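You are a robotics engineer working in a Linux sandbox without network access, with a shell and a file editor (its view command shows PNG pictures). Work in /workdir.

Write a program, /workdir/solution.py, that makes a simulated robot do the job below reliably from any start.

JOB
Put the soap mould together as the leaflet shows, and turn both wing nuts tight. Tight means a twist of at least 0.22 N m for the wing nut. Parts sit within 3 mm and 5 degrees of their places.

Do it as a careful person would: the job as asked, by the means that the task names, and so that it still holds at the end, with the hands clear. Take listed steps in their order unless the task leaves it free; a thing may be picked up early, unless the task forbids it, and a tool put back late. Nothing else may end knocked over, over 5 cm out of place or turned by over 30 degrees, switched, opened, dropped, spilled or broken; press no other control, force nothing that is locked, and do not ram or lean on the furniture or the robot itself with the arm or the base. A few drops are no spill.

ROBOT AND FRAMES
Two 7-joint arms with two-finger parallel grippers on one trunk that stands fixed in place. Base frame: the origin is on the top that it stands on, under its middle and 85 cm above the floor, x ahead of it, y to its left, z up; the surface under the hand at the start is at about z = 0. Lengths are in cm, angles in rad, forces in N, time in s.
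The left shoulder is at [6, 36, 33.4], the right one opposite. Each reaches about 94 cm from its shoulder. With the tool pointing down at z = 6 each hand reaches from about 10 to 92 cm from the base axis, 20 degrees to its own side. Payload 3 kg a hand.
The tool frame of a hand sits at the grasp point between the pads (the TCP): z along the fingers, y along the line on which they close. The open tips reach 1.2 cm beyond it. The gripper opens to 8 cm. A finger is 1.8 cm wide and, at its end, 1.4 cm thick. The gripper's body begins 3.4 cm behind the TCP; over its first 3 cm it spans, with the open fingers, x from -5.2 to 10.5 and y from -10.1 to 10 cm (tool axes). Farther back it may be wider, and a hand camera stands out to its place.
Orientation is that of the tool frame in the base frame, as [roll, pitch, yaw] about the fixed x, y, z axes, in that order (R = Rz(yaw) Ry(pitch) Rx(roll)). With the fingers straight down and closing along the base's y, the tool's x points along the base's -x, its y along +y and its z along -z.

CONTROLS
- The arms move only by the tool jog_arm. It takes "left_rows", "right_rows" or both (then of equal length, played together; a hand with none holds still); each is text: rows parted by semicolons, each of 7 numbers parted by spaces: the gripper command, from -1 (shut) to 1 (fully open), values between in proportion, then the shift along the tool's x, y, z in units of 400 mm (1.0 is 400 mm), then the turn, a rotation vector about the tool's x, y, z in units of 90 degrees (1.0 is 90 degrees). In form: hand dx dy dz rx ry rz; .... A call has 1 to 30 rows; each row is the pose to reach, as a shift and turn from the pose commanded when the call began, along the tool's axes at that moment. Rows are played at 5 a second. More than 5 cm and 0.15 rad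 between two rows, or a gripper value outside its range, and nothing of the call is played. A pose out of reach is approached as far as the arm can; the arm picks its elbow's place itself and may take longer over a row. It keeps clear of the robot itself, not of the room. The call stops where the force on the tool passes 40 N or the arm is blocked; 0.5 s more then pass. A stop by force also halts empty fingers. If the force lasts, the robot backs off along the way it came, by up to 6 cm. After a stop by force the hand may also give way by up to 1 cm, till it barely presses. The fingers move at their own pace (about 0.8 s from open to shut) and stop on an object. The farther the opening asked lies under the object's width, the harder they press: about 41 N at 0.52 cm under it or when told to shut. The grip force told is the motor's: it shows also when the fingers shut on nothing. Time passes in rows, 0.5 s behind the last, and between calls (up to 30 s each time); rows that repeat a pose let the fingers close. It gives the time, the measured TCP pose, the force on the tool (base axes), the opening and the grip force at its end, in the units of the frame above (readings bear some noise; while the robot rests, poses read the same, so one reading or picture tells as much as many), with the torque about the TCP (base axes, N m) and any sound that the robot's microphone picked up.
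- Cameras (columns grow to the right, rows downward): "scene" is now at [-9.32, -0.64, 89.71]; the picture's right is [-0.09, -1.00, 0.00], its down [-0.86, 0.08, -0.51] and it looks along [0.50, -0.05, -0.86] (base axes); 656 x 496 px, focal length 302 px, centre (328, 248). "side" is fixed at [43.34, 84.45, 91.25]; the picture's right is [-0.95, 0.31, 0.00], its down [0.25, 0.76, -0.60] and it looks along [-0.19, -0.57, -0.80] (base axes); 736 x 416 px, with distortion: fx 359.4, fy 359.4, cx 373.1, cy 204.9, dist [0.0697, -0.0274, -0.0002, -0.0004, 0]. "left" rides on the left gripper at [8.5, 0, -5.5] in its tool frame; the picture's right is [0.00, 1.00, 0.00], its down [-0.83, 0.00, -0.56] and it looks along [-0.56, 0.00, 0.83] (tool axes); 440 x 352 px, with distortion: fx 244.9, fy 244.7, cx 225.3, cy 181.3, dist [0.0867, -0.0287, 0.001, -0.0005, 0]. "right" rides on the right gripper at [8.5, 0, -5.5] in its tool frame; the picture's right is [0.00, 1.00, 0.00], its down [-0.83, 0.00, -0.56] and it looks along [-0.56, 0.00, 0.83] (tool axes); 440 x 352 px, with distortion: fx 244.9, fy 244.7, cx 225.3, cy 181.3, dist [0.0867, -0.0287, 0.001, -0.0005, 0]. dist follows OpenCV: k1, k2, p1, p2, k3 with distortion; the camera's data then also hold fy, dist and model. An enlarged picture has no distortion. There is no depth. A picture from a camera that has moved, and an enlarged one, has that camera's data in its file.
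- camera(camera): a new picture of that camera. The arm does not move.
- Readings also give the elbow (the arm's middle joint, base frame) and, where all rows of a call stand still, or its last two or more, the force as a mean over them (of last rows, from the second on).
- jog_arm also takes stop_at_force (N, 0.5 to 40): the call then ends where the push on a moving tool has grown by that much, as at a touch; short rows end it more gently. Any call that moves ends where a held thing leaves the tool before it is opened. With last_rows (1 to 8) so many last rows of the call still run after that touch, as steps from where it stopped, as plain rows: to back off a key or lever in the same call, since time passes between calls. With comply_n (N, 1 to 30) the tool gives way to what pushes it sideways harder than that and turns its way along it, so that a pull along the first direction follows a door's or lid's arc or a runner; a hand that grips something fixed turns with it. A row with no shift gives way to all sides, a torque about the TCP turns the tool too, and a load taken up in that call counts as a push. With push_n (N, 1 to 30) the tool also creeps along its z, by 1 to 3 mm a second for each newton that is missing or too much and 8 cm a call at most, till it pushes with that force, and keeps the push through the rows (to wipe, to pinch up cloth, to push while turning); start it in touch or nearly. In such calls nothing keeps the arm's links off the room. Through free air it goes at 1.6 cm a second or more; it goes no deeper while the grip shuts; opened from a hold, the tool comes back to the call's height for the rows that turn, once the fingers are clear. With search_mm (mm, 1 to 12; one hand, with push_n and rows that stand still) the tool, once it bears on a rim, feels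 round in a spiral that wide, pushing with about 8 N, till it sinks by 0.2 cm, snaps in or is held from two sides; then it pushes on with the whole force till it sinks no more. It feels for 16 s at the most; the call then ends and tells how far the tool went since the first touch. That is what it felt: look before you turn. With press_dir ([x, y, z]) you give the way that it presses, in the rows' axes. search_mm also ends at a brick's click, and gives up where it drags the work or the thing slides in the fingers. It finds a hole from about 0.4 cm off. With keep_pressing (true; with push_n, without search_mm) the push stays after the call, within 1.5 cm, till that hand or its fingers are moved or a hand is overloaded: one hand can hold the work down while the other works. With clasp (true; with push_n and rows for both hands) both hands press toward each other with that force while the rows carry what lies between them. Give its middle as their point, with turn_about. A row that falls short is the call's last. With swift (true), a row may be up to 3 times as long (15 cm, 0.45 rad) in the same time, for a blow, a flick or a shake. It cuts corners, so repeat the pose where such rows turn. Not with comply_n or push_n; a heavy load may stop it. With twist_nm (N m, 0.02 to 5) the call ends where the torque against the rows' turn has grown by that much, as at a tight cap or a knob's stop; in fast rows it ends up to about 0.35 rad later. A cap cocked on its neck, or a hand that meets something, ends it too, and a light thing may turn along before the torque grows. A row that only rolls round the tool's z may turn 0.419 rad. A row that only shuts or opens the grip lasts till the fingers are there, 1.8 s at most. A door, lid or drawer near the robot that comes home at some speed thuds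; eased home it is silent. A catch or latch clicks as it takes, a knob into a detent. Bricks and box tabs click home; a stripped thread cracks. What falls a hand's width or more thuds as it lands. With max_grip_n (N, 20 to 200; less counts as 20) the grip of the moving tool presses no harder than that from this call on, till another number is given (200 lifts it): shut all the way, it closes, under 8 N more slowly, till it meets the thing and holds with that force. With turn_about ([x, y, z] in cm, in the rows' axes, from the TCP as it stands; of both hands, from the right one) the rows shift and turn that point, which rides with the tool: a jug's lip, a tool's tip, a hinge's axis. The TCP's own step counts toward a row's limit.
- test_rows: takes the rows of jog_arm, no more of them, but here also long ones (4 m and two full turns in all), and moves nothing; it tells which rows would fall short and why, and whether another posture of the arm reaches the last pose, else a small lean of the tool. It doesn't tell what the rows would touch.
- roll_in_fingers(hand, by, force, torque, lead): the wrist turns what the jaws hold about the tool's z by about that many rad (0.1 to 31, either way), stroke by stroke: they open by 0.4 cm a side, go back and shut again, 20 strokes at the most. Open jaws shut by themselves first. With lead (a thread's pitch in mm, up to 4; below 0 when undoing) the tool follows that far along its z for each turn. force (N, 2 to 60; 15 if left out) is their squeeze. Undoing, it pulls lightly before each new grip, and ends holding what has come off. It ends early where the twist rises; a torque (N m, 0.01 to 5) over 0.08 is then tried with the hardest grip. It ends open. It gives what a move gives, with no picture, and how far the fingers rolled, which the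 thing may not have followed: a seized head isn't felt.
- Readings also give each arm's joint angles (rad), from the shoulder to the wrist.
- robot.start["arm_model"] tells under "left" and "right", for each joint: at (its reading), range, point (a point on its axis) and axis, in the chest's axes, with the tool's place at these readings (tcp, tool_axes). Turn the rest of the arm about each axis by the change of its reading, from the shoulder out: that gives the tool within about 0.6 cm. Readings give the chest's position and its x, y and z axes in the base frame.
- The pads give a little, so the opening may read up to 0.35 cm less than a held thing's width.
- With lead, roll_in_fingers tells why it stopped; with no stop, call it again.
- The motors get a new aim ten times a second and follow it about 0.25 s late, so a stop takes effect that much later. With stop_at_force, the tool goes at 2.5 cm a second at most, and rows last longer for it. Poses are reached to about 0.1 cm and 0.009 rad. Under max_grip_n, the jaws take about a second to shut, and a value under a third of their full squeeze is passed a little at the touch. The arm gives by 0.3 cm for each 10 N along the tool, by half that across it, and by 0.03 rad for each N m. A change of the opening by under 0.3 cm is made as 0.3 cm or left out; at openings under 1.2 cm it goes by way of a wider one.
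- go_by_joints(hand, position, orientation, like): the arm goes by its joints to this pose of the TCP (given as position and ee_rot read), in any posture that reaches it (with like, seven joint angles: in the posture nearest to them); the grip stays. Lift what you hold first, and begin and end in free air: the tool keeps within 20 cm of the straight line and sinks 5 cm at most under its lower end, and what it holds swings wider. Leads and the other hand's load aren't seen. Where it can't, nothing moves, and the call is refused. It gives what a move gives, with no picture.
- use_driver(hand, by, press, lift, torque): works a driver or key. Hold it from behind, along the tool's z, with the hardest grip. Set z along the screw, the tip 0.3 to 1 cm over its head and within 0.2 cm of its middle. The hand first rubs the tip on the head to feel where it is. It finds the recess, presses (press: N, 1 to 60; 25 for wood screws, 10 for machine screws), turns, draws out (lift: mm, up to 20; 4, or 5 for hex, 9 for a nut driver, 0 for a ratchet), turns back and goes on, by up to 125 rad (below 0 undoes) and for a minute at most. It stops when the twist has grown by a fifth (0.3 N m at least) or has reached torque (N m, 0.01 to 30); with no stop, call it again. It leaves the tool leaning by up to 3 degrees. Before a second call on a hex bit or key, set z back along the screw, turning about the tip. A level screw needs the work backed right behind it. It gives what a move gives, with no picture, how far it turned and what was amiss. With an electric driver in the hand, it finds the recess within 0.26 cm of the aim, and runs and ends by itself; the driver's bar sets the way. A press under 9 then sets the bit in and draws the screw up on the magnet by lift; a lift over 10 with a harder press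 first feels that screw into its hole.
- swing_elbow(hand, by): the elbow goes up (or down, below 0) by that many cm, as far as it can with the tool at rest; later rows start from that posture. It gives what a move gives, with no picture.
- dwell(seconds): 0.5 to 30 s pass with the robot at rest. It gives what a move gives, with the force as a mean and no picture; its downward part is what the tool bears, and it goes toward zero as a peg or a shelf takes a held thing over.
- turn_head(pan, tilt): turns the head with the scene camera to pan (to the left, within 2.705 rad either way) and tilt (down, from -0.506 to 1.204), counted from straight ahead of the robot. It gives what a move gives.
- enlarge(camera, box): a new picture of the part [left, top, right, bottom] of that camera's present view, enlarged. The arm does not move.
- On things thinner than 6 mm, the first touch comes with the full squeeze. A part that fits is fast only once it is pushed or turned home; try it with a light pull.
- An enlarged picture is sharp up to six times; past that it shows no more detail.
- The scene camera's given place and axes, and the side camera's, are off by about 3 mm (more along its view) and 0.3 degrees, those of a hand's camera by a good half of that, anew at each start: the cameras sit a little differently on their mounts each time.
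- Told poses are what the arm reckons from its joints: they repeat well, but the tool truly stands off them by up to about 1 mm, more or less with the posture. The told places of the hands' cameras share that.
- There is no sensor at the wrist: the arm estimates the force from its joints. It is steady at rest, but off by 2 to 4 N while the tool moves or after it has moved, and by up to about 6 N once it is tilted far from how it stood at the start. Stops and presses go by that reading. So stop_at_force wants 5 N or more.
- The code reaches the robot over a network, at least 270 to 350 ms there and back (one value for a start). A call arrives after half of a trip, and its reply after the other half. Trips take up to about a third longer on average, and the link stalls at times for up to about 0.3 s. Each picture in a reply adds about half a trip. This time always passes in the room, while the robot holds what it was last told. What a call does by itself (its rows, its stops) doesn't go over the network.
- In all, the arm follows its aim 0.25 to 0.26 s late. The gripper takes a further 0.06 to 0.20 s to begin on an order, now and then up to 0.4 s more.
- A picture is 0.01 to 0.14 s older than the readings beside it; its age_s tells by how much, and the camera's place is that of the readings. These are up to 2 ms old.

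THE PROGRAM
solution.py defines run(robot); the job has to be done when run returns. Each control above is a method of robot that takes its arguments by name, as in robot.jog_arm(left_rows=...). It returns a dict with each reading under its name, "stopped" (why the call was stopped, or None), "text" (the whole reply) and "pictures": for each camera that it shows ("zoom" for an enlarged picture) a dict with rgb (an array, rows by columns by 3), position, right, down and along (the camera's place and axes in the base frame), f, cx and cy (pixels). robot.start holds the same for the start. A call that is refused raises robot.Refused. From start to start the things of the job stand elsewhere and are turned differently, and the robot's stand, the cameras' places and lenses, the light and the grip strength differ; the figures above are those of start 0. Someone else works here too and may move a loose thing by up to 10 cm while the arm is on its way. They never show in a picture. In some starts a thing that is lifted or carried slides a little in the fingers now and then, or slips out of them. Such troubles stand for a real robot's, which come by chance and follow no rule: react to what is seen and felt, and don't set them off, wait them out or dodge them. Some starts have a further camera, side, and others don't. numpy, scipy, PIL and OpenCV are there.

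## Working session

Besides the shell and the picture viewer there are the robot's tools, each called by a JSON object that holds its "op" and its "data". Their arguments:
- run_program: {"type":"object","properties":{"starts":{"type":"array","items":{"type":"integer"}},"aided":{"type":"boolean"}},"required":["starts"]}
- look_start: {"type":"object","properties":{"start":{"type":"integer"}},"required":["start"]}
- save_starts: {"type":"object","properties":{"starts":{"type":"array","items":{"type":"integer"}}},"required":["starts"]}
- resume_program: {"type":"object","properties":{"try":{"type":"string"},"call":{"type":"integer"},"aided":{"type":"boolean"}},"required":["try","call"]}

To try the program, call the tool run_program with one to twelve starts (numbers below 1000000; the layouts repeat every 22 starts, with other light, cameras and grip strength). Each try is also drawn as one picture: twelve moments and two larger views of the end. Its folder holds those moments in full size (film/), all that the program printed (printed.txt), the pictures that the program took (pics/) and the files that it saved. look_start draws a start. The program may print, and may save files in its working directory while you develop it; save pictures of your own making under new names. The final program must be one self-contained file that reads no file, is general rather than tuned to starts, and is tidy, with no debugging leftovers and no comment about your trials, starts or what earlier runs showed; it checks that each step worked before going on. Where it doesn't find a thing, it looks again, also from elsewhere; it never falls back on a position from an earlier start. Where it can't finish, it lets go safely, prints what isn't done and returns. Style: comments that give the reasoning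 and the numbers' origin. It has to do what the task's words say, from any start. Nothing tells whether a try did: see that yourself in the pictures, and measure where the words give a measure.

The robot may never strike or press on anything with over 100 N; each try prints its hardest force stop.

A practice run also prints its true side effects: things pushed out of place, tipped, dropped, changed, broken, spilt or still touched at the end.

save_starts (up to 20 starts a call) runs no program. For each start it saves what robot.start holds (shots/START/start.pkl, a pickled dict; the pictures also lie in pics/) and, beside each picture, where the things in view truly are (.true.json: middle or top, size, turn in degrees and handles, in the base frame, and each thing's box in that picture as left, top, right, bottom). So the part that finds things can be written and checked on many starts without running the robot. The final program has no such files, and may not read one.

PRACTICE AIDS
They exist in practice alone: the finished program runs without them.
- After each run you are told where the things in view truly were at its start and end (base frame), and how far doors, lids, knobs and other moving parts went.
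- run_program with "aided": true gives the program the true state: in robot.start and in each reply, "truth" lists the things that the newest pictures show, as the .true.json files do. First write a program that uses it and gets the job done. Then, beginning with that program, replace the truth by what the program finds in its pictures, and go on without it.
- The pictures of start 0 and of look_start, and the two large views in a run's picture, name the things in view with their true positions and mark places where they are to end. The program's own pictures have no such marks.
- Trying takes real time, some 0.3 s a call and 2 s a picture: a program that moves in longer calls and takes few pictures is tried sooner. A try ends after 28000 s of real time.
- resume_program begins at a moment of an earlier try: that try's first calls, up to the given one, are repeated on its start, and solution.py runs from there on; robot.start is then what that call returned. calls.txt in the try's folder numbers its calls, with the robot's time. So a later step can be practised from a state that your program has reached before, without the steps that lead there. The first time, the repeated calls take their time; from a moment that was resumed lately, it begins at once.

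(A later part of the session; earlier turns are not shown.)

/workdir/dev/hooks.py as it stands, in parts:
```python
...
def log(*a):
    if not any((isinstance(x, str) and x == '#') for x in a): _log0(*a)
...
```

```bash
cd /workdir && cat > dev/lg <<'E'
#!/bin/bash
# lg RUN [from [to]] : the main events of a run
awk -v a=${2:-0} -v b=${3:-99999} '($1>=a && $1<=b) || $1!~/^[0-9]+$/' /workdir/runs/$1/log.txt | grep -E "${P:-INSPECT|SETBACK|take |drag [lr]|hand_over|set_down|put_back|recognise ->|tighten|torque|Error|REFUSED|File}" | grep -v "^ *[0-9]* *[0-9.]* *\. jog.*twist" | sed 's/wing nut/nut/g; s/  */ /g' | cut -c1-${W:-190}
E
for s in 12; do echo == $s; dev/lg 031_start$s 300 700 | cut -c1-170 | head -50; done
```

```text
== 12
 307 593.0 recognise -> 0.67 [-12.77 -20.74 0.94] r[ 0.9 -1.1 166.4] 1.2s
 307 593.0 take left nut c3.5 at[ 0. -0.38 1.82] w4.10 tilt 21->20 from [-12.77 -20.74 0.95] r[ 0.9 -1.1 166.4] to [-0. 11.45 8.7 ] r[ 0. 0. -30.]
 330 632.3 tighten STATE nut
 398 776.7 spin -> 224: roll 20 stopped in row 7 (left hand): the torque grew by the amount asked; the 0.0s
 400 781.8 spin -> 52: roll 25 stopped in row 14 (left hand): the torque grew by the amount asked; th 0.0s
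 404 786.5 drag left nut c-6.1 at[-0. 2.3 1.04] w0.00 tilt 0->0 from [ -9.67 -10.4 1.73] r[ 89.8 0. -71.2] to [-12.67 -10.39 1.73] r[ 89.8 0. -71.2]
 407 814.8 recover SETBACK the nut is no longer where it was
 413 823.5 recognise -> 0.78 [ -9.62 -10.66 1.61] r[ 88.9 16.3 -71. ] 1.0s
 413 823.5 take left nut c16.3 at[-0.17 0.59 1.59] w4.05 tilt 9->10 from [ -9.62 -10.66 1.73] r[ 88.9 16.3 -71. ] to [-14.03 -21. 1.73] r[90. 16. 89.9]
 422 868.2 set_down [-14.03 -21. 1.73] r[90. 16. 89.9]
 436 891.5 recognise -> 0.65 [-14.12 -21.01 1.53] r[85.1 15.7 89. ] 1.1s
 436 891.5 take left nut c6.3 at[-0.21 0.73 1.78] w4.05 tilt -25->60 from [-14.12 -21.01 1.72] r[85.1 15.7 89. ] to [ -0. -11.45 8.7 ] r[ 0. 0. -150.]
 443 908.8 recover SETBACK the nut is not in the fingers
 450 920.8 recognise -> 0.68 [-16.57 -20.16 1.68] r[ 90.6 17.9 106. ] 1.1s
 450 920.8 take left nut c14.0 at[0.22 1.23 0.73] w1.46 tilt -28->6 from [-16.57 -20.16 1.74] r[ 90.6 17.9 106. ] to [-10.9 -20.48 1.73] r[ 90. -16. 59.9]
 459 963.9 set_down [-10.9 -20.48 1.73] r[ 90. -16. 59.9]
 471 984.1 recognise -> 0.67 [-10.79 -20.47 1.6 ] r[ 89.3 -15.6 62.4] 1.2s
 471 984.1 take left nut c7.5 at[0.21 0.73 1.78] w4.05 tilt 29->-60 from [-10.79 -20.47 1.73] r[ 89.3 -15.6 62.4] to [ -0. -11.45 8.7 ] r[ 0. 0. -120.]
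 490 1033.3 recover SETBACK the nut is not in the fingers
 497 1047.5 recognise -> 0.42 [ -2.06 -10.64 3.56] r[ 91.2 16.8 -54.2] 1.2s
 506 1064.1 recognise -> 0.46 [-0.37 -5.11 1.78] r[ 21.8 -65.8 160.3] 1.0s
 510 1071.0 recognise -> 0.00 [2.2 1.52 1.86] r[ 90. 0. -90.1] 1.1s
 514 1078.0 recognise -> 0.28 [ -1.84 -12.74 4.29] r[ 109.3 -39. -119. ] 1.2s
 523 1092.9 recognise -> 0.60 [ -2.04 -10.67 3.53] r[ 91.6 16.4 -54.2] 1.4s
 523 1092.9 recover SETBACK the nut lies where no hand gets at it
 528 1125.1 recognise -> 0.63 [ -2.04 -10.6 3.52] r[ 91.7 16.7 -54. ] 1.1s
 528 1125.1 recover SETBACK the nut lies where no hand gets at it
 533 1156.6 recognise -> 0.62 [ -2.07 -10.66 3.52] r[ 91.7 16.3 -54.1] 1.1s
 533 1156.6 recover SETBACK the nut lies where no hand gets at it
 538 1187.8 recognise -> 0.64 [ -2.03 -10.63 3.5 ] r[ 91.8 16.3 -54.1] 1.1s
 538 1187.8 recover SETBACK the nut lies where no hand gets at it
 543 1217.9 recognise -> 0.63 [ -2.01 -10.67 3.49] r[ 91.6 16.4 -54.1] 1.1s
 543 1217.9 recover SETBACK the nut lies where no hand gets at it
 548 1248.6 recognise -> 0.61 [ -2. -10.61 3.47] r[ 91.8 16.4 -54.1] 1.2s
 548 1248.6 recover SETBACK the nut lies where no hand gets at it
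 553 1279.5 recognise -> 0.61 [ -2.06 -10.65 3.47] r[ 91.7 16.3 -54. ] 1.2s
 553 1279.5 recover SETBACK the nut lies where no hand gets at it
 558 1310.4 recognise -> 0.64 [ -2.01 -10.61 3.5 ] r[ 91.6 16.2 -54.2] 1.1s
 558 1310.4 recover SETBACK the nut lies where no hand gets at it
 563 1341.2 recognise -> 0.60 [ -2.05 -10.67 3.53] r[ 91.8 16.3 -54.1] 1.1s
 563 1341.2 recover SETBACK the nut lies where no hand gets at it
 568 1372.5 recognise -> 0.62 [ -2.03 -10.61 3.5 ] r[ 91.7 16.3 -54.1] 1.1s
 568 1372.5 recover SETBACK the nut lies where no hand gets at it
 573 1402.7 recognise -> 0.62 [ -2.04 -10.66 3.49] r[ 91.7 16.3 -54.1] 1.1s
 573 1402.7 recover SETBACK the nut lies where no hand gets at it
 578 1433.2 recognise -> 0.63 [ -2.03 -10.61 3.49] r[ 91.7 16.6 -54. ] 1.0s
 578 1433.2 recover SETBACK the nut lies where no hand gets at it
 583 1463.5 recognise -> 0.62 [ -2.05 -10.65 3.49] r[ 91.9 16.4 -54. ] 1.0s
 583 1463.5 recover SETBACK the nut lies where no hand gets at it
 588 1494.2 recognise -> 0.64 [ -2.03 -10.62 3.51] r[ 91.8 16.4 -54.1] 1.2s
```

```bash
cd /workdir && cat dev/trace.py dev/hooks.py
```

```text
# ---------------- dev only ----------------
import pickle as _pk, time as _tm, traceback as _tb, base64 as _b64
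np.set_printoptions(suppress=True, precision=2, linewidth=200)
_LOG = []; _TAPE = []; _STATES = {}; _N = [0]; _D = [0]; _TRUTH = [None]; _T = [0]; _JOB = [None]
RESUMES = []
def log(*a):
    _LOG.append(f"{_N[0]:4d} {_T[0]:6.1f} " + "  " * _D[0] + " ".join(str(x) for x in a))
class _Rec:
    def __init__(s, r): s._r = r; s.start = r.start; s.Refused = r.Refused
    def __getattr__(s, name):
        def call(**k):
            try: rep = getattr(s._r, name)(**k)
            except s.Refused as e:
                log('REFUSED', name, e); _TAPE.append((name, k, str(e))); raise
            _N[0] += 1; _T[0] = rep.get('t', _T[0])
            if rep.get('truth'): _TRUTH[0] = rep['truth']
            c = dict(rep)
            if c.get('pictures'): c['pictures'] = {n: dict(p, rgb=cv2.imencode('.png', np.ascontiguousarray(p['rgb']))[1]) for n, p in c['pictures'].items()}
            _TAPE.append((name, k, c))
            if name not in ('enlarge', 'camera', 'test_rows'):
                side = k.get('hand') or ('left' if 'left_rows' in k else 'right')
                o = {a: (np.round(b, 2).tolist() if not isinstance(b, str) else b) for a, b in k.items() if a not in ('left_rows', 'right_rows', 'hand', 'position', 'orientation', 'like')}
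                extra = [l for l in rep['text'].split('\n') if any(w in l.lower() for w in ('sound', 'microphone', 'felt', 'sank', 'search'))]
                log('.', name[:3], side[0], np.array(rep[side + '_position']), 'F', np.array(rep[side + '_wrist_force']), 'M', np.array(rep[side + '_torque']), 'w', rep[side + '_gripper_width'], o or '', (rep['stopped'] or '')[:90].replace('the force on the tool changed by as much as was asked','TOUCH'), extra or '')
            return rep
        return call
def _p(T):
    J = _JOB[0]
    if J is not None and J.bench.frame is not None: T = inv(J.bench.frame) @ T
    return f"{T[:3,3]} r{Rotation.from_matrix(T[:3,:3]).as_euler('xyz',degrees=True).round(1)}"
def _wrap(name, before=None, after=None, owner=None):
    f = getattr(owner, name) if owner else globals()[name]
    def g(*a, **k):
        if before: log(name, before(*a, **k))
        _D[0] += bool(before); t0 = _tm.process_time()
        try: r = f(*a, **k)
        finally: _D[0] -= bool(before)
        if after: log(name, '->', after(r, *a, **k), f'{_tm.process_time()-t0:.1f}s')
        return r
    setattr(owner, name, g) if owner else globals().__setitem__(name, g)
def _tl(T): return round(np.arctan2(T[2, 0], -T[2, 2]) / DEG)
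def _plan(p, *a, **k):
    if p is None: return 'NONE'
    return f"{p.arm.side} {p.part.kind} c{p.cost:.1f} at{p.grasp.tool[:3,3]} w{p.grasp.width:.2f} tilt {_tl(p.part.pose@p.grasp.tool)}->{_tl(p.target@p.grasp.tool)} from {_p(p.part.pose)} to {_p(p.target)}"
def _state(job):
    return _pk.dumps(dict(frame=job.bench.frame, parts=[{k: v for k, v in p.__dict__.items() if k != 'shape'} for p in job.bench.parts],
        arms={a.side: dict(mount=a.mount, wood=a.wood, aim=a.aim, opening=a.opening) for a in job.arms}))
def _restore(job, s):
    s = _pk.loads(s); job.bench.frame = s['frame']; job.bench.parts = []
    for d in s['parts']:
        p = Part(d['kind'], d['pose']); p.__dict__.update(d); job.bench.parts.append(p)
    for a in job.arms: a.__dict__.update(s['arms'][a.side])
def _mark(job, *a):
    if not any(arm.held for arm in job.arms): _STATES[_N[0]] = _state(job)
    return 'STATE ' + ' '.join(x if isinstance(x, str) else getattr(x, 'kind', None) or str(x[:3, 3]) for x in a)
_FITS = []; _PICS = {}; _KEEP = []; _SEATS = {}
def _conv(x):
    if isinstance(x, Picture):
        if id(x) not in _PICS: _KEEP.append(x); _PICS[id(x)] = cv2.imencode('.png', x.rgb.round().astype(np.uint8))[1]
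        return dict(PIC=id(x), v={k: (v if k != 'fingers' else [f for _, f in v]) for k, v in x.__dict__.items() if k != 'rgb'})
    if isinstance(x, Shape):
        return dict(SHAPE=([n for n in SHAPES if SHAPES[n] is x] + [n for n, v in globals().items() if v is x] + [_SEATS.get(id(x))])[0])
    if isinstance(x, Bench): return dict(BENCH=(x.frame, x.stand, [{k: v for k, v in p.__dict__.items() if k != 'shape'} for p in x.parts]))
    if isinstance(x, (list, tuple)): return [_conv(y) for y in x]
    return x
def _record(name):
    f = globals()[name]
    def g(*a, **k):
        c = _conv(a) if not _Q[0] else None
        r = f(*a, **k)
        if c is not None: _FITS.append((_N[0], name, c, {n: _conv(v) for n, v in k.items()}, _conv(r), _TRUTH[0]))
        return r
    globals()[name] = g
_assembly = assembly
def assembly(seats):
    s = _assembly(seats); _SEATS[id(s)] = seats; return s
#HOOKS
_run = run
def run(robot):
    _TAPE.append(('start', {}, robot.start))
    init = Job.__init__; RESUME = min(RESUMES, key=lambda r: abs(r[2] - robot.start.get('t', 0))) if RESUMES and robot.start.get('t', 1) > 0.5 else None
    if RESUME:
        robot.start['pictures'] = {c: robot.camera(camera=c)['pictures'][c] for c in ('left', 'right')}
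        RESUME = (RESUME[0] + 2,) + RESUME[1:]
    def _init(job, r):
        init(job, r); _JOB[0] = job
        if RESUME:
            _N[0] = RESUME[0]; _restore(job, _b64.b64decode(RESUME[1])); job.survey = lambda: None
    Job.__init__ = _init
    try: _run(_Rec(robot))
    except Exception: log(_tb.format_exc()); print(_tb.format_exc()[-600:])
    finally:
        open('log.txt', 'w').write('\n'.join(_LOG) + '\n')
        _pk.dump(dict(tape=_TAPE, states=_STATES, fits=_FITS, pics=_PICS, resume=RESUME), open('tape.pkl', 'wb'))
        print('calls', _N[0], 't', _T[0], 'cpu', round(_tm.process_time()))
_Q = [0]
def _quiet(name):
    f = globals()[name]
    def g(*a, **k):
        _Q[0] += 1
        try: return f(*a, **k)
        finally: _Q[0] -= 1
    globals()[name] = g
_quiet('recognise'); _quiet('verify'); _quiet('sightings')
for _n in ('recognise', 'sightings', 'verify', 'fit_pose'): _record(_n)
_wrap('recognise', lambda kind, pics, point, b: f"{kind} {point}", lambda r, *a: f"{r[1]:.2f} {_p(r[0])}")
_wrap('sightings', lambda kind, *a, **k: kind, lambda r, *a, **k: [(w[:3, 3].round(1).tolist(), round(float(s), 2)) for w, s in r[:5]])
_wrap('take', _plan)
for _n in ('put_in', 'set_down'): _wrap(_n, lambda arm, t: _p(t))
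_wrap('hand_over', lambda a, b: _plan(a) + ' => ' + _plan(b))
_wrap('check_seat', lambda *a: '', lambda r, arm, part, t: 'ok')
_wrap('tighten', lambda arms, nut: _mark(_JOB[0], nut))
_wrap('spin', None, lambda r, arm, angle, *a, **k: f"{angle/DEG:.0f}: roll {arm.roll/DEG:.0f} {str(r)[:70]}" if k or r else '#')
_wrap('calibrate', lambda arm, *a: arm.side, lambda r, arm, *a: f"{arm.bench.frame[:3,3]} {yaw_of(arm.bench.frame)/DEG:.2f} {step_of(arm.mount)*[1,1,1,57,57,57]}")
_wrap('put_back', lambda arm: '')
_wrap('lower', None, lambda r, *a, **k: f"{r:.2f}")
_wrap('look_at_hold', None, lambda r, arm, *a, **k: f"{step_of(arm.grasp.tool @ arm.hold)*[1,1,1,57,57,57]}")
_wrap('fit_pose', None, lambda r, shape, guess, *a, **k: f"{([n for n in SHAPES if SHAPES[n] is shape]+['MOULD'])[0]} {r[1]:.2f} {_p(r[0])} moved {step_of(inv(guess)@r[0])*[1,1,1,57,57,57]}" if not _Q[0] else '#')
_wrap('fit_next', _mark, None, Job)
_wrap('recover', lambda j, s: f"SETBACK {s}", None, Job)
_log0 = log
def log(*a):
    if not any((isinstance(x, str) and x == '#') for x in a): _log0(*a)
_wrap('route', None, lambda r, *a, **k: '#' if r else 'NONE', Arm)
_insp = Job.inspect
def _inspect(job):
    global verify
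    v = verify; out = []
    def w(kind, g, *a, **k):
        r = v(kind, g, *a, **k); out.append(f"{kind[:5]} {r[1]:.2f}/{gap(r[0], g)[0]:.2f}"); return r
    verify = w
    try: _insp(job)
    finally: verify = v; log('INSPECT', ' '.join(out))
Job.inspect = _inspect
_wrap('drag', _plan)
for _n in ('plan_detour', 'plan_drag'): _wrap(_n, None, lambda r, *a: 'NONE' if r is None else f'c{r.cost:.1f}')
_print = print
def print(*a):
    if not str(a[0]).startswith('Setback'): _print(*a)
```

```bash
cd /workdir && P=. W=200 dev/lg 031_start12 436 444; echo; P=. W=200 dev/lg 031_start12 471 491
```

```text
 436 891.5 recognise nut [ 18.73 -22.89 1.56]
 436 891.5 recognise -> 0.65 [-14.12 -21.01 1.53] r[85.1 15.7 89. ] 1.1s
 436 891.5 fit_next STATE nut [ 0. -11.45 8.7 ]
 436 891.5 take left nut c6.3 at[-0.21 0.73 1.78] w4.05 tilt -25->60 from [-14.12 -21.01 1.72] r[85.1 15.7 89. ] to [ -0. -11.45 8.7 ] r[ 0. 0. -150.]
 437 894.5 . jog l [ 21.29 -21.47 11.87] F [-1. 1.3 0.4] M [-0.1 -0.13 0.13] w 4.83 
 438 900.5 . go_ l [ 19.31 -22.9 7.57] F [-0.3 0.3 0.4] M [ 0.08 0.06 -0.03] w 4.83 
 439 900.5 fit_pose -> nut 0.65 [-14.05 -20.99 1.73] r[85.7 15.6 88. ] moved [ 0.02 0.01 0.07 0.8 -0.93 -0.04] 0.0s
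 440 902.3 . jog l [ 19.36 -22.92 4.89] F [-0.5 -0.5 -0.8] M [ 0.03 -0.03 -0.07] w 4.83 
 441 904.1 . jog l [ 19.38 -22.82 3.08] F [-1.6 0.8 0.2] M [-0.1 -0.21 0.01] w 4.83 {'stop_at_force': 8} 
 442 906.5 . jog l [ 19.42 -22.92 2.46] F [-1.2 -0.2 -0.4] M [ 0.08 -0.03 -0.04] w 4.83 {'stop_at_force': 8} 
 443 908.8 . jog l [ 19.41 -22.9 2.47] F [-0.2 0.7 -1.1] M [-0.07 0.02 -0.04] w 0.0 
 443 908.8 recover SETBACK the nut is not in the fingers
 444 910.4 . jog l [ 19.41 -22.9 2.47] F [-0.2 0.6 -1.1] M [-0.06 0.03 -0.04] w 1.2 

 471 984.1 recognise nut [ 21.71 -22.85 1.79]
 471 984.1 recognise -> 0.67 [-10.79 -20.47 1.6 ] r[ 89.3 -15.6 62.4] 1.2s
 471 984.1 fit_next STATE nut [ 0. -11.45 8.7 ]
 471 984.1 take left nut c7.5 at[0.21 0.73 1.78] w4.05 tilt 29->-60 from [-10.79 -20.47 1.73] r[ 89.3 -15.6 62.4] to [ -0. -11.45 8.7 ] r[ 0. 0. -120.]
 472 987.4 . jog l [ 24.61 -22.82 12.11] F [-0.8 1.6 0.8] M [-0.19 -0.1 -0.11] w 4.88 
 473 989.1 . go_ l [ 22.46 -23.17 8.44] F [-0.6 0.7 -0.9] M [-0.1 0.11 -0.01] w 4.88 
 474 989.1 fit_pose -> nut 0.58 [-10.74 -20.49 1.72] r[ 89.2 -15.7 62. ] moved [ 0. -0.01 0.05 -0.13 -0.36 0.15] 0.0s
 475 991.0 . jog l [ 22.52 -23.17 4.8 ] F [-0.6 0.2 -2.1] M [0.04 0.13 0.04] w 4.88 
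 476 992.9 . jog l [ 22.55 -23.18 2.98] F [-0.9 0.9 -1.8] M [-0.02 0. 0. ] w 4.88 {'stop_at_force': 8} 
 477 995.4 . jog l [ 22.53 -23.23 2.42] F [-0.4 1.4 2.6] M [ 0.02 -0.02 0.12] w 4.88 {'stop_at_force': 8} 
 478 997.4 . jog l [ 22.55 -23.18 2.42] F [-1.2 2.4 3.5] M [-0.13 -0.02 0.11] w 3.91 
 479 999.2 . jog l [ 22.53 -23.14 8.32] F [ 0.3 -0.6 0.2] M [ 0.08 0.02 -0.1 ] w 3.91 
 479 999.2 put_in [ -0. -11.45 8.7 ] r[ 0. 0. -120.]
 480 1006.0 . go_ l [ 32.17 -13.84 17.34] F [ 0.4 -0.6 -1.2] M [ 0.07 0.12 -0.06] w 3.91 
 481 1007.1 . go_ l [ 32.22 -13.79 13.41] F [ 1.2 -0.9 -2.2] M [0.17 0.1 0. ] w 3.91 
 482 1007.1 fit_pose -> nut 0.37 [ 0.04 -11.41 11.58] r[ 0. -0.1 -119.7] moved [-0.04 -0.02 -0.06 0.01 0.06 0.02] 0.0s
 482 1007.1 fit_pose -> nut 0.50 [ -0.41 -10.96 11.73] r[ -5.1 1.7 -119.7] moved [-0.2 -0.63 0.09 -5.13 1.78 0.15] 0.0s
 482 1007.1 fit_pose -> nut 0.73 [ -0.04 -11.23 11.48] r[ -2.6 1.1 -119.5] moved [-0.15 -0.17 -0.16 -2.63 1.21 0.21] 0.0s
 482 1007.1 look_at_hold -> [-0.14 -0.12 -0.18 -2.7 1.23 0.21] 0.0s
 483 1008.9 . jog l [ 32.15 -13.9 13.1 ] F [ 1.6 -0.9 -1.4] M [0.1 0.11 0.09] w 3.91 
 484 1008.9 fit_pose -> nut 0.71 [ -0.01 -11.4 11.16] r[ 0.1 0.1 -119.7] moved [-0.03 0.03 0.03 0.27 0.12 0.1 ] 0.0s
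 484 1008.9 fit_pose -> nut 0.74 [ 0.05 -11.46 11.14] r[ 1.8 -0.3 -119.7] moved [-0.01 0.11 0.02 1.98 -0.3 0.15] 0.0s
 484 1008.9 fit_pose -> nut 0.73 [ 0.02 -11.43 11.16] r[ 1.1 0. -119.6] moved [-0.02 0.07 0.03 1.23 0.06 0.22] 0.0s
 484 1008.9 look_at_hold -> [-0.17 -0.09 -0.15 -2.43 1.35 0.3 ] 0.0s
 484 1008.9 fit_pose -> MOULD 0.58 [-0.01 0.01 -0.02] r[ 0. -0.1 0. ] moved [-0.01 0.01 -0.02 0.01 -0.07 0.03] 0.1s
 485 1010.7 . jog l [ 32.2 -13.96 12.3 ] F [ 0.7 -0.4 -0.9] M [0.1 0.07 0.06] w 3.91 
 486 1010.7 fit_pose -> nut 0.70 [ 0.03 -11.48 10.36] r[ 0.4 0.4 -120.2] moved [ 0.03 -0. -0. 0.18 0.27 0.16] 0.0s
 486 1010.7 fit_pose -> nut 0.73 [ 0.08 -11.54 10.34] r[ 1.6 -0. -120.2] moved [ 0.05 0.07 -0.02 1.45 -0.11 0.18] 0.0s
 486 1010.7 fit_pose -> nut 0.71 [ 0.03 -11.48 10.36] r[ 0.5 0.4 -120.2] moved [0.03 0. 0. 0.3 0.31 0.2 ] 0.0s
 486 1010.7 look_at_hold -> [-0.14 -0.09 -0.15 -2.25 1.62 0.45] 0.1s
 486 1010.7 fit_pose -> MOULD 0.54 [ 0.03 -0.03 -0. ] r[ 0. -0.1 -0. ] moved [ 0.03 -0.03 -0. 0.02 -0.06 -0. ] 0.1s
 487 1012.6 . jog l [ 32.19 -13.98 11.84] F [ 0.8 0.8 -1.1] M [0. 0.02 0.09] w 3.91 
 488 1014.0 . jog l [ 32.22 -14.01 11.67] F [-0.5 0.8 -0.1] M [-0.06 -0.11 -0.04] w 1.93 {'stop_at_force': 8} stopped in row 3 (left hand): TOUCH; the c 
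 488 1014.0 lower -> 1.03 0.0s
 489 1019.3 . jog l [ 31.89 -13.59 11. ] F [ 0.3 -0.1 0.5] M [0. 0.09 0.06] w 0.28 {'push_n': 10, 'search_mm': 3, 'press_dir': [0.84, -0.02, 0.54]} stopped in row 2 (left hand): it sank and bears agai
 490 1033.3 . jog l [ 30.92 -12.86 10.26] F [ 1.1 0.8 -0.6] M [0.05 0.29 0.16] w 0.28 {'push_n': 10, 'search_mm': 3, 'press_dir': [0.86, -0.02, 0.51]} stopped in row 2 (left hand): it sank and bears a
 490 1033.3 recover SETBACK the nut is not in the fingers
 491 1034.7 . jog l [ 30.92 -12.86 10.25] F [ 1.7 0.6 -1.8] M [0.03 0.27 0.16] w 1.29 
```

```bash
cd /workdir && P=. W=200 dev/lg 031_start16 432 462
```

```text
 432 911.1 recognise nut [ 18.73 -17.8 2.04]
 432 911.1 recognise -> 0.69 [-13.47 -20.2 1.58] r[ 88.2 -16.3 29.8] 1.1s
 432 911.1 fit_next STATE nut [ 0. -11.45 8.7 ]
 432 911.1 take left nut c7.3 at[0.21 0.73 1.78] w4.05 tilt 28->-60 from [-13.47 -20.2 1.75] r[ 88.2 -16.3 29.8] to [ 0. -11.45 8.7 ] r[ 0. 0. -120.]
 433 914.2 . jog l [ 21.65 -17.84 12.41] F [ 0.6 -0.2 -1.2] M [0.05 0.21 0.23] w 4.87 
 434 916.3 . go_ l [ 19.07 -18.51 8.52] F [1.2 1.8 0.4] M [-0.15 0.22 0.31] w 4.87 
 435 916.3 fit_pose -> nut 0.63 [-13.5 -20.16 1.74] r[ 88.2 -16.3 30.5] moved [-0.01 0. -0.05 0.18 0.72 -0.02] 0.0s
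 436 918.1 . jog l [ 19.08 -18.47 6.47] F [0.1 2.8 0.2] M [-0.19 0.2 0.38] w 4.87 
 437 919.2 . jog l [ 19.09 -18.47 6.34] F [ 0.9 1.7 -0.3] M [-0.04 0.29 0.37] w 4.87 {'stop_at_force': 8} 
 437 919.2 recover SETBACK the nut was not found by the fingers
 438 920.6 . jog l [ 19.1 -18.41 10.35] F [ 0.7 1.8 -0.5] M [-0.05 0.15 0.33] w 4.87 
 439 922.3 . go_ l [ 21.31 -19.27 12.11] F [ 2.8 -0.7 0. ] M [0.08 0.33 0.22] w 4.87 
 441 925.2 . go_ l [ 25.61 -18.18 11.34] F [1.3 1.1 0.7] M [-0.28 0.17 0.11] w 4.87 
 442 925.2 recognise nut [ 18.75 -17.8 1.73]
 442 925.2 recognise -> 0.67 [-13.56 -20.2 1.57] r[ 88.6 -16. 29.6] 1.1s
 442 925.2 fit_next STATE nut [ 0. -11.45 8.7 ]
 442 925.2 take left nut c7.5 at[0.21 0.73 1.78] w4.05 tilt -29->60 from [-13.56 -20.2 1.75] r[ 88.6 -16. 29.6] to [ 0. -11.45 8.7 ] r[ 0. 0. -120.]
 443 928.3 . jog l [ 25.59 -18.17 11.32] F [1.2 1.1 0.6] M [-0.28 0.15 0.13] w 4.87 
 444 932.9 . go_ l [ 19.06 -18.5 8.51] F [0.6 0.6 0.7] M [-0.05 0.11 0.28] w 4.87 
 445 932.9 fit_pose -> nut 0.73 [-13.43 -20.27 1.74] r[ 88.8 -15.8 29.6] moved [ 0.08 -0.03 0.12 0.23 0.04 -0.14] 0.0s
 446 934.8 . jog l [ 19.12 -18.56 4.82] F [ 2. 1.8 -2.6] M [-0.02 0.36 0.34] w 4.87 
 447 936.6 . jog l [ 19.23 -18.57 2.97] F [0.3 1. 1.8] M [-0.16 0. 0.28] w 4.87 {'stop_at_force': 8} 
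 448 939.5 . jog l [ 19.21 -18.52 2.42] F [0.5 1.2 2.9] M [-0.02 -0.15 0.12] w 4.89 {'stop_at_force': 8} 
 449 941.3 . jog l [ 19.19 -18.53 2.42] F [ 0.1 -1.1 3.3] M [0.03 0.06 0.18] w 3.93 
 450 943.3 . jog l [ 19.16 -18.5 8.38] F [-1. 2. 0.4] M [-0.1 -0.11 0.27] w 3.93 
 450 943.3 put_in [ 0. -11.45 8.7 ] r[ 0. 0. -120.]
 451 945.0 . go_ l [ 23.56 -11.06 16.98] F [ 0.5 1.2 -0.1] M [-0.13 0.1 0.28] w 3.93 
 452 950.5 . go_ l [32.28 -8.74 13.41] F [ 0.5 1.6 -1.3] M [-0.06 0.14 0.42] w 3.93 
 453 950.5 fit_pose -> nut 0.67 [ 0.01 -11.48 11.66] r[ 0.3 -0. -120.2] moved [ 0.01 -0.05 -0.01 0.19 -0.05 -0. ] 0.0s
 453 950.5 fit_pose -> nut 0.77 [ -0.02 -11.43 11.14] r[ 1.1 -0.2 -120.2] moved [-0.01 -0.09 -0.54 1. -0.21 0.05] 0.0s
 453 950.5 fit_pose -> nut 0.75 [ -0.05 -11.4 10.97] r[ 0.5 0. -120.2] moved [-0.02 -0.13 -0.7 0.38 0.03 0.09] 0.0s
 453 950.5 look_at_hold -> [ 0.01 -0.03 -0.54 0.73 -0.14 0.05] 0.0s
 454 952.3 . jog l [32.39 -8.76 13.32] F [0.3 2.4 0.1] M [-0.19 0.11 0.44] w 3.93 
 455 952.3 fit_pose -> nut 0.75 [ 0.05 -11.43 11.06] r[ -0. 0.1 -119.7] moved [ 0. 0. -0.01 0.03 0.07 0.05] 0.0s
 455 952.3 fit_pose -> nut 0.75 [ 0.04 -11.41 10.94] r[ -0.1 0.3 -119.7] moved [-0.01 -0.02 -0.13 -0.08 0.18 0.1 ] 0.0s
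 455 952.3 fit_pose -> nut 0.74 [ 0.03 -11.4 10.93] r[ -0.4 0.4 -119.6] moved [-0.01 -0.03 -0.14 -0.33 0.28 0.12] 0.0s
 455 952.3 look_at_hold -> [ 0.01 -0.03 -0.54 0.76 -0.06 0.1 ] 0.0s
 455 952.3 fit_pose -> MOULD 0.77 [-0.11 -0.07 -0.01] r[-0. 0. -0.2] moved [-0.11 -0.07 -0.01 -0.01 0.02 -0.2 ] 0.1s
 456 954.2 . jog l [32.2 -8.89 12.69] F [ 0.6 0.5 -0.9] M [0. 0.11 0.47] w 3.93 
 457 954.2 fit_pose -> nut 0.75 [ -0.09 -11.53 10.42] r[ 0. 0.2 -120.2] moved [-0.04 0.03 -0.01 0.02 0.06 0.04] 0.0s
 457 954.2 fit_pose -> nut 0.74 [ -0.09 -11.53 10.33] r[ 0.2 0.2 -120.1] moved [-0.04 0.03 -0.1 0.16 0.04 0.05] 0.0s
 457 954.2 fit_pose -> nut 0.73 [ -0.11 -11.52 10.34] r[ -0.5 0.5 -120.1] moved [-0.04 0.01 -0.09 -0.53 0.31 0.09] 0.0s
 457 954.2 look_at_hold -> [-0.03 0. -0.55 0.78 -0. 0.14] 0.1s
 457 954.2 fit_pose -> MOULD 0.76 [-0.08 -0.08 -0.03] r[-0. 0. -0.2] moved [-0.08 -0.08 -0.03 -0.04 0.02 -0.18] 0.1s
 458 956.1 . jog l [32.13 -8.85 12.16] F [0.2 0.6 0.1] M [-0.06 0.01 0.38] w 3.93 
 459 957.8 . jog l [32.19 -8.91 11.47] F [-0.5 2.6 -0.8] M [-0.07 0.06 0.55] w 3.91 {'stop_at_force': 8} stopped in row 4 (left hand): TOUCH; the c 
 459 957.8 lower -> 0.52 0.0s
 460 959.9 . jog l [32.35 -8.93 10.57] F [0.5 3.7 1.3] M [-0.26 -0.1 0.69] w 1.39 {'push_n': 10, 'search_mm': 3, 'press_dir': [-0.87, 0.01, 0.49]} stopped in row 2 (left hand): the held thing left the
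 460 959.9 recover SETBACK the nut is not in the fingers
 461 961.4 . jog l [32.25 -8.9 10.58] F [-1.1 1.8 -0.2] M [-0.07 0.02 0.55] w 2.16 
 462 962.8 . jog l [32.33 -8.94 14.53] F [ 0.8 -0.2 -0.3] M [0.1 0.16 0.38] w 2.16 
```

```bash
cd /workdir && W=170 dev/lg 031_start1 300 620 | head -48; grep -h "40 N\|passed" runs/031_start1/log.txt runs/031_start5/log.txt | cut -c1-220
```

```text
 306 532.1 recognise -> 0.27 [ 8.38 -3.06 3.64] r[ 28.9 35.8 -71.9] 1.2s
 311 541.2 recognise -> 0.13 [ 7.75 -7.23 2.18] r[123.9 0. 75.2] 1.1s
 316 549.5 recognise -> 0.41 [ 2.82 28.48 1.66] r[ 84.8 -9.2 -179.4] 1.2s
 328 575.6 recognise -> 0.10 [ 15.3 -54.39 1.94] r[112. 15.3 6.4] 1.2s
 340 598.4 recognise -> 0.55 [7.87 9.53 1.6 ] r[ 53.6 72.1 143.2] 1.2s
 340 598.4 drag left nut c-7.3 at[-0. 2.3 1.15] w0.00 tilt 0->0 from [ 6.38 -15.16 1.73] r[ 87.1 0.1 -23.5] to [ 7.89 -17.75 1.73] r[ 87.1 0.1 -23.5]
 344 635.2 recover SETBACK the nut is no longer where it was
 350 644.2 recognise -> 0.68 [ 6.65 -15.17 1.59] r[ 88.9 16.5 -23.6] 1.3s
 350 644.2 drag left nut c-6.1 at[-0.65 2.21 1.08] w0.00 tilt 0->0 from [ 6.65 -15.17 1.73] r[ 88.9 16.5 -23.6] to [ 8.16 -17.76 1.73] r[ 88.9 16.5 -23.6]
 362 699.0 recognise -> 0.70 [ 6.93 -15.66 1.53] r[ 89.1 15.7 -22.7] 1.2s
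 362 699.0 drag left nut c-6.5 at[-0.62 2.22 1.07] w0.00 tilt 0->0 from [ 6.93 -15.66 1.73] r[ 89.1 15.7 -22.7] to [ 6.95 -21.66 1.73] r[ 89.1 15.7 -22.7]
 374 737.2 recognise -> 0.69 [ 7.08 -21.31 1.59] r[ 91.2 16.1 -22.9] 1.1s
 374 737.2 take left nut c12.2 at[-0.36 0.99 0.73] w1.46 tilt 4->4 from [ 7.08 -21.31 1.76] r[ 91.2 16.1 -22.9] to [-14.04 -21. 1.73] r[90. 16. 90.2]
 382 766.9 set_down [-14.04 -21. 1.73] r[90. 16. 90.2]
 394 787.3 recognise -> 0.71 [-14.19 -20.96 1.59] r[91.4 16.6 88.3] 1.4s
 394 787.3 take left nut c10.4 at[-0.21 0.73 1.78] w4.05 tilt 31->-60 from [-14.19 -20.96 1.76] r[91.4 16.6 88.3] to [-0. 11.45 8.7 ] r[ 0. 0. 60.]
 404 827.5 REFUSED go_by_joints it found no way there; nothing moved
 405 829.5 REFUSED go_by_joints it found no way there; nothing moved
 406 832.2 REFUSED go_by_joints it found no way there; nothing moved
 407 834.2 REFUSED go_by_joints it found no way there; nothing moved
 408 836.0 REFUSED go_by_joints it found no way there; nothing moved
 409 838.0 REFUSED go_by_joints it found no way there; nothing moved
 409 838.0 recover SETBACK the left arm has no clear way
 409 838.0 put_back 
 418 854.7 recognise -> 0.66 [-14.2 -21.2 1.61] r[87.9 16.4 93.5] 1.1s
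 418 854.7 take left nut c7.9 at[-0.21 0.73 1.78] w4.05 tilt -28->60 from [-14.2 -21.2 1.73] r[87.9 16.4 93.5] to [-0. 11.45 8.7 ] r[ 0. 0. 180.]
 438 899.2 recover SETBACK the nut is not in the fingers
 445 908.7 recognise -> 0.21 [-1.39 14.21 2.77] r[-167.2 -67. 167.8] 0.9s
 456 928.5 recognise -> 0.62 [-3.57 15.09 3.46] r[-175.9 20.7 158.4] 1.1s
 456 928.5 drag right nut c-8.1 at[-0.85 0.11 -1.56] w0.00 tilt 15->15 from [-3.57 15.09 3.45] r[-175.9 20.7 158.4] to [-3.58 18.09 3.45] r[-175.9 20.7 158.4]
 472 989.2 recognise -> 0.63 [-2.68 16.94 1.55] r[ 89.9 -18.2 -12.5] 1.2s
 472 989.2 drag right nut c-7.0 at[0.64 2.17 0.74] w0.00 tilt 15->15 from [-2.68 16.94 1.73] r[ 89.9 -18.2 -12.5] to [-4.19 19.53 1.73] r[ 89.9 -18.2 -12.5]
 484 1025.1 recognise -> 0.39 [-2.41 16.77 0.95] r[ 86.7 12. -12.5] 1.2s
 497 1051.3 recognise -> 0.70 [-2.38 16.77 1.55] r[ 88.7 16.2 -10.9] 1.2s
 497 1051.3 drag right nut c-7.0 at[-0.69 2.16 0.78] w0.00 tilt 15->15 from [-2.38 16.77 1.73] r[ 88.7 16.2 -10.9] to [-3.89 19.37 1.73] r[ 88.7 16.2 -10.9]
 515 1099.7 recognise -> 0.50 [-2.39 16.77 1.58] r[ 90.2 18.5 -10.3] 1.1s
 515 1099.7 drag right nut c-6.8 at[-0.77 2.13 0.72] w0.00 tilt 15->15 from [-2.39 16.77 1.75] r[ 90.2 18.5 -10.3] to [-3.9 19.36 1.75] r[ 90.2 18.5 -10.3]
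 527 1134.1 recognise -> 0.70 [-3.05 16.73 1.6 ] r[ 90.5 -14.1 -9.6] 1.2s
 527 1134.1 drag right nut c-6.7 at[0.5 2.21 0.71] w0.00 tilt 15->15 from [-3.05 16.73 1.74] r[ 90.5 -14.1 -9.6] to [-3.06 19.73 1.74] r[ 90.5 -14.1 -9.6]
 539 1168.6 recognise -> 0.68 [-3.11 16.77 1.45] r[ 89.5 -11.5 -11.6] 1.2s
 539 1168.6 drag right nut c-6.9 at[0.39 2.23 0.75] w0.00 tilt 15->15 from [-3.11 16.77 1.73] r[ 89.5 -11.5 -11.6] to [-3.12 19.77 1.73] r[ 89.5 -11.5 -11.6]
 551 1203.7 recognise -> 0.34 [-3.57 17.05 0.87] r[107.7 7.4 -3.9] 1.1s
 563 1229.3 recognise -> 0.70 [-3.3 16.87 1.56] r[ 88.6 -16.8 -11.8] 1.0s
 563 1229.3 drag right nut c-7.2 at[0.59 2.19 0.79] w0.00 tilt 15->15 from [-3.3 16.87 1.73] r[ 88.6 -16.8 -11.8] to [-3.31 19.87 1.73] r[ 88.6 -16.8 -11.8]
 579 1272.6 recognise -> 0.71 [-3.18 16.76 1.45] r[ 87.7 -14.2 -15.9] 1.2s
 579 1272.6 drag right nut c-6.7 at[0.47 2.23 0.83] w0.00 tilt 15->15 from [-3.18 16.76 1.73] r[ 87.7 -14.2 -15.9] to [-3.19 19.76 1.73] r[ 87.7 -14.2 -15.9]
 591 1306.3 recognise -> 0.59 [-3.44 16.85 1.01] r[ 88.1 -11.3 -13.6] 1.1s
 591 1306.3 drag right nut c0.2 at[0.37 2.24 0.81] w0.00 tilt 15->15 from [-3.44 16.85 1.01] r[ 88.1 -11.3 -13.6] to [-4.95 19.44 1.01] r[ 88.1 -11.3 -13.6]
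 357  691.6     . jog l [ 43.22 -18.47   3.64] F [1.3 0.7 1.7] M [-0.08  0.19  0.05] w 0.99 {'push_n': 7, 'press_dir': [-0.0, 0.0, 1.0]} stopped in row 5 (left hand): the force on the tool passed its limit at 40 N (the r
 337  693.3     . jog r [29.75 18.15  3.66] F [-0.3  0.7  0.8] M [-0.03  0.02  0.07] w 0.0 {'push_n': 7, 'press_dir': [-0.01, 0.0, 1.0]} stopped in row 5 (right hand): the force on the tool passed its limit at 40 N (the 
```

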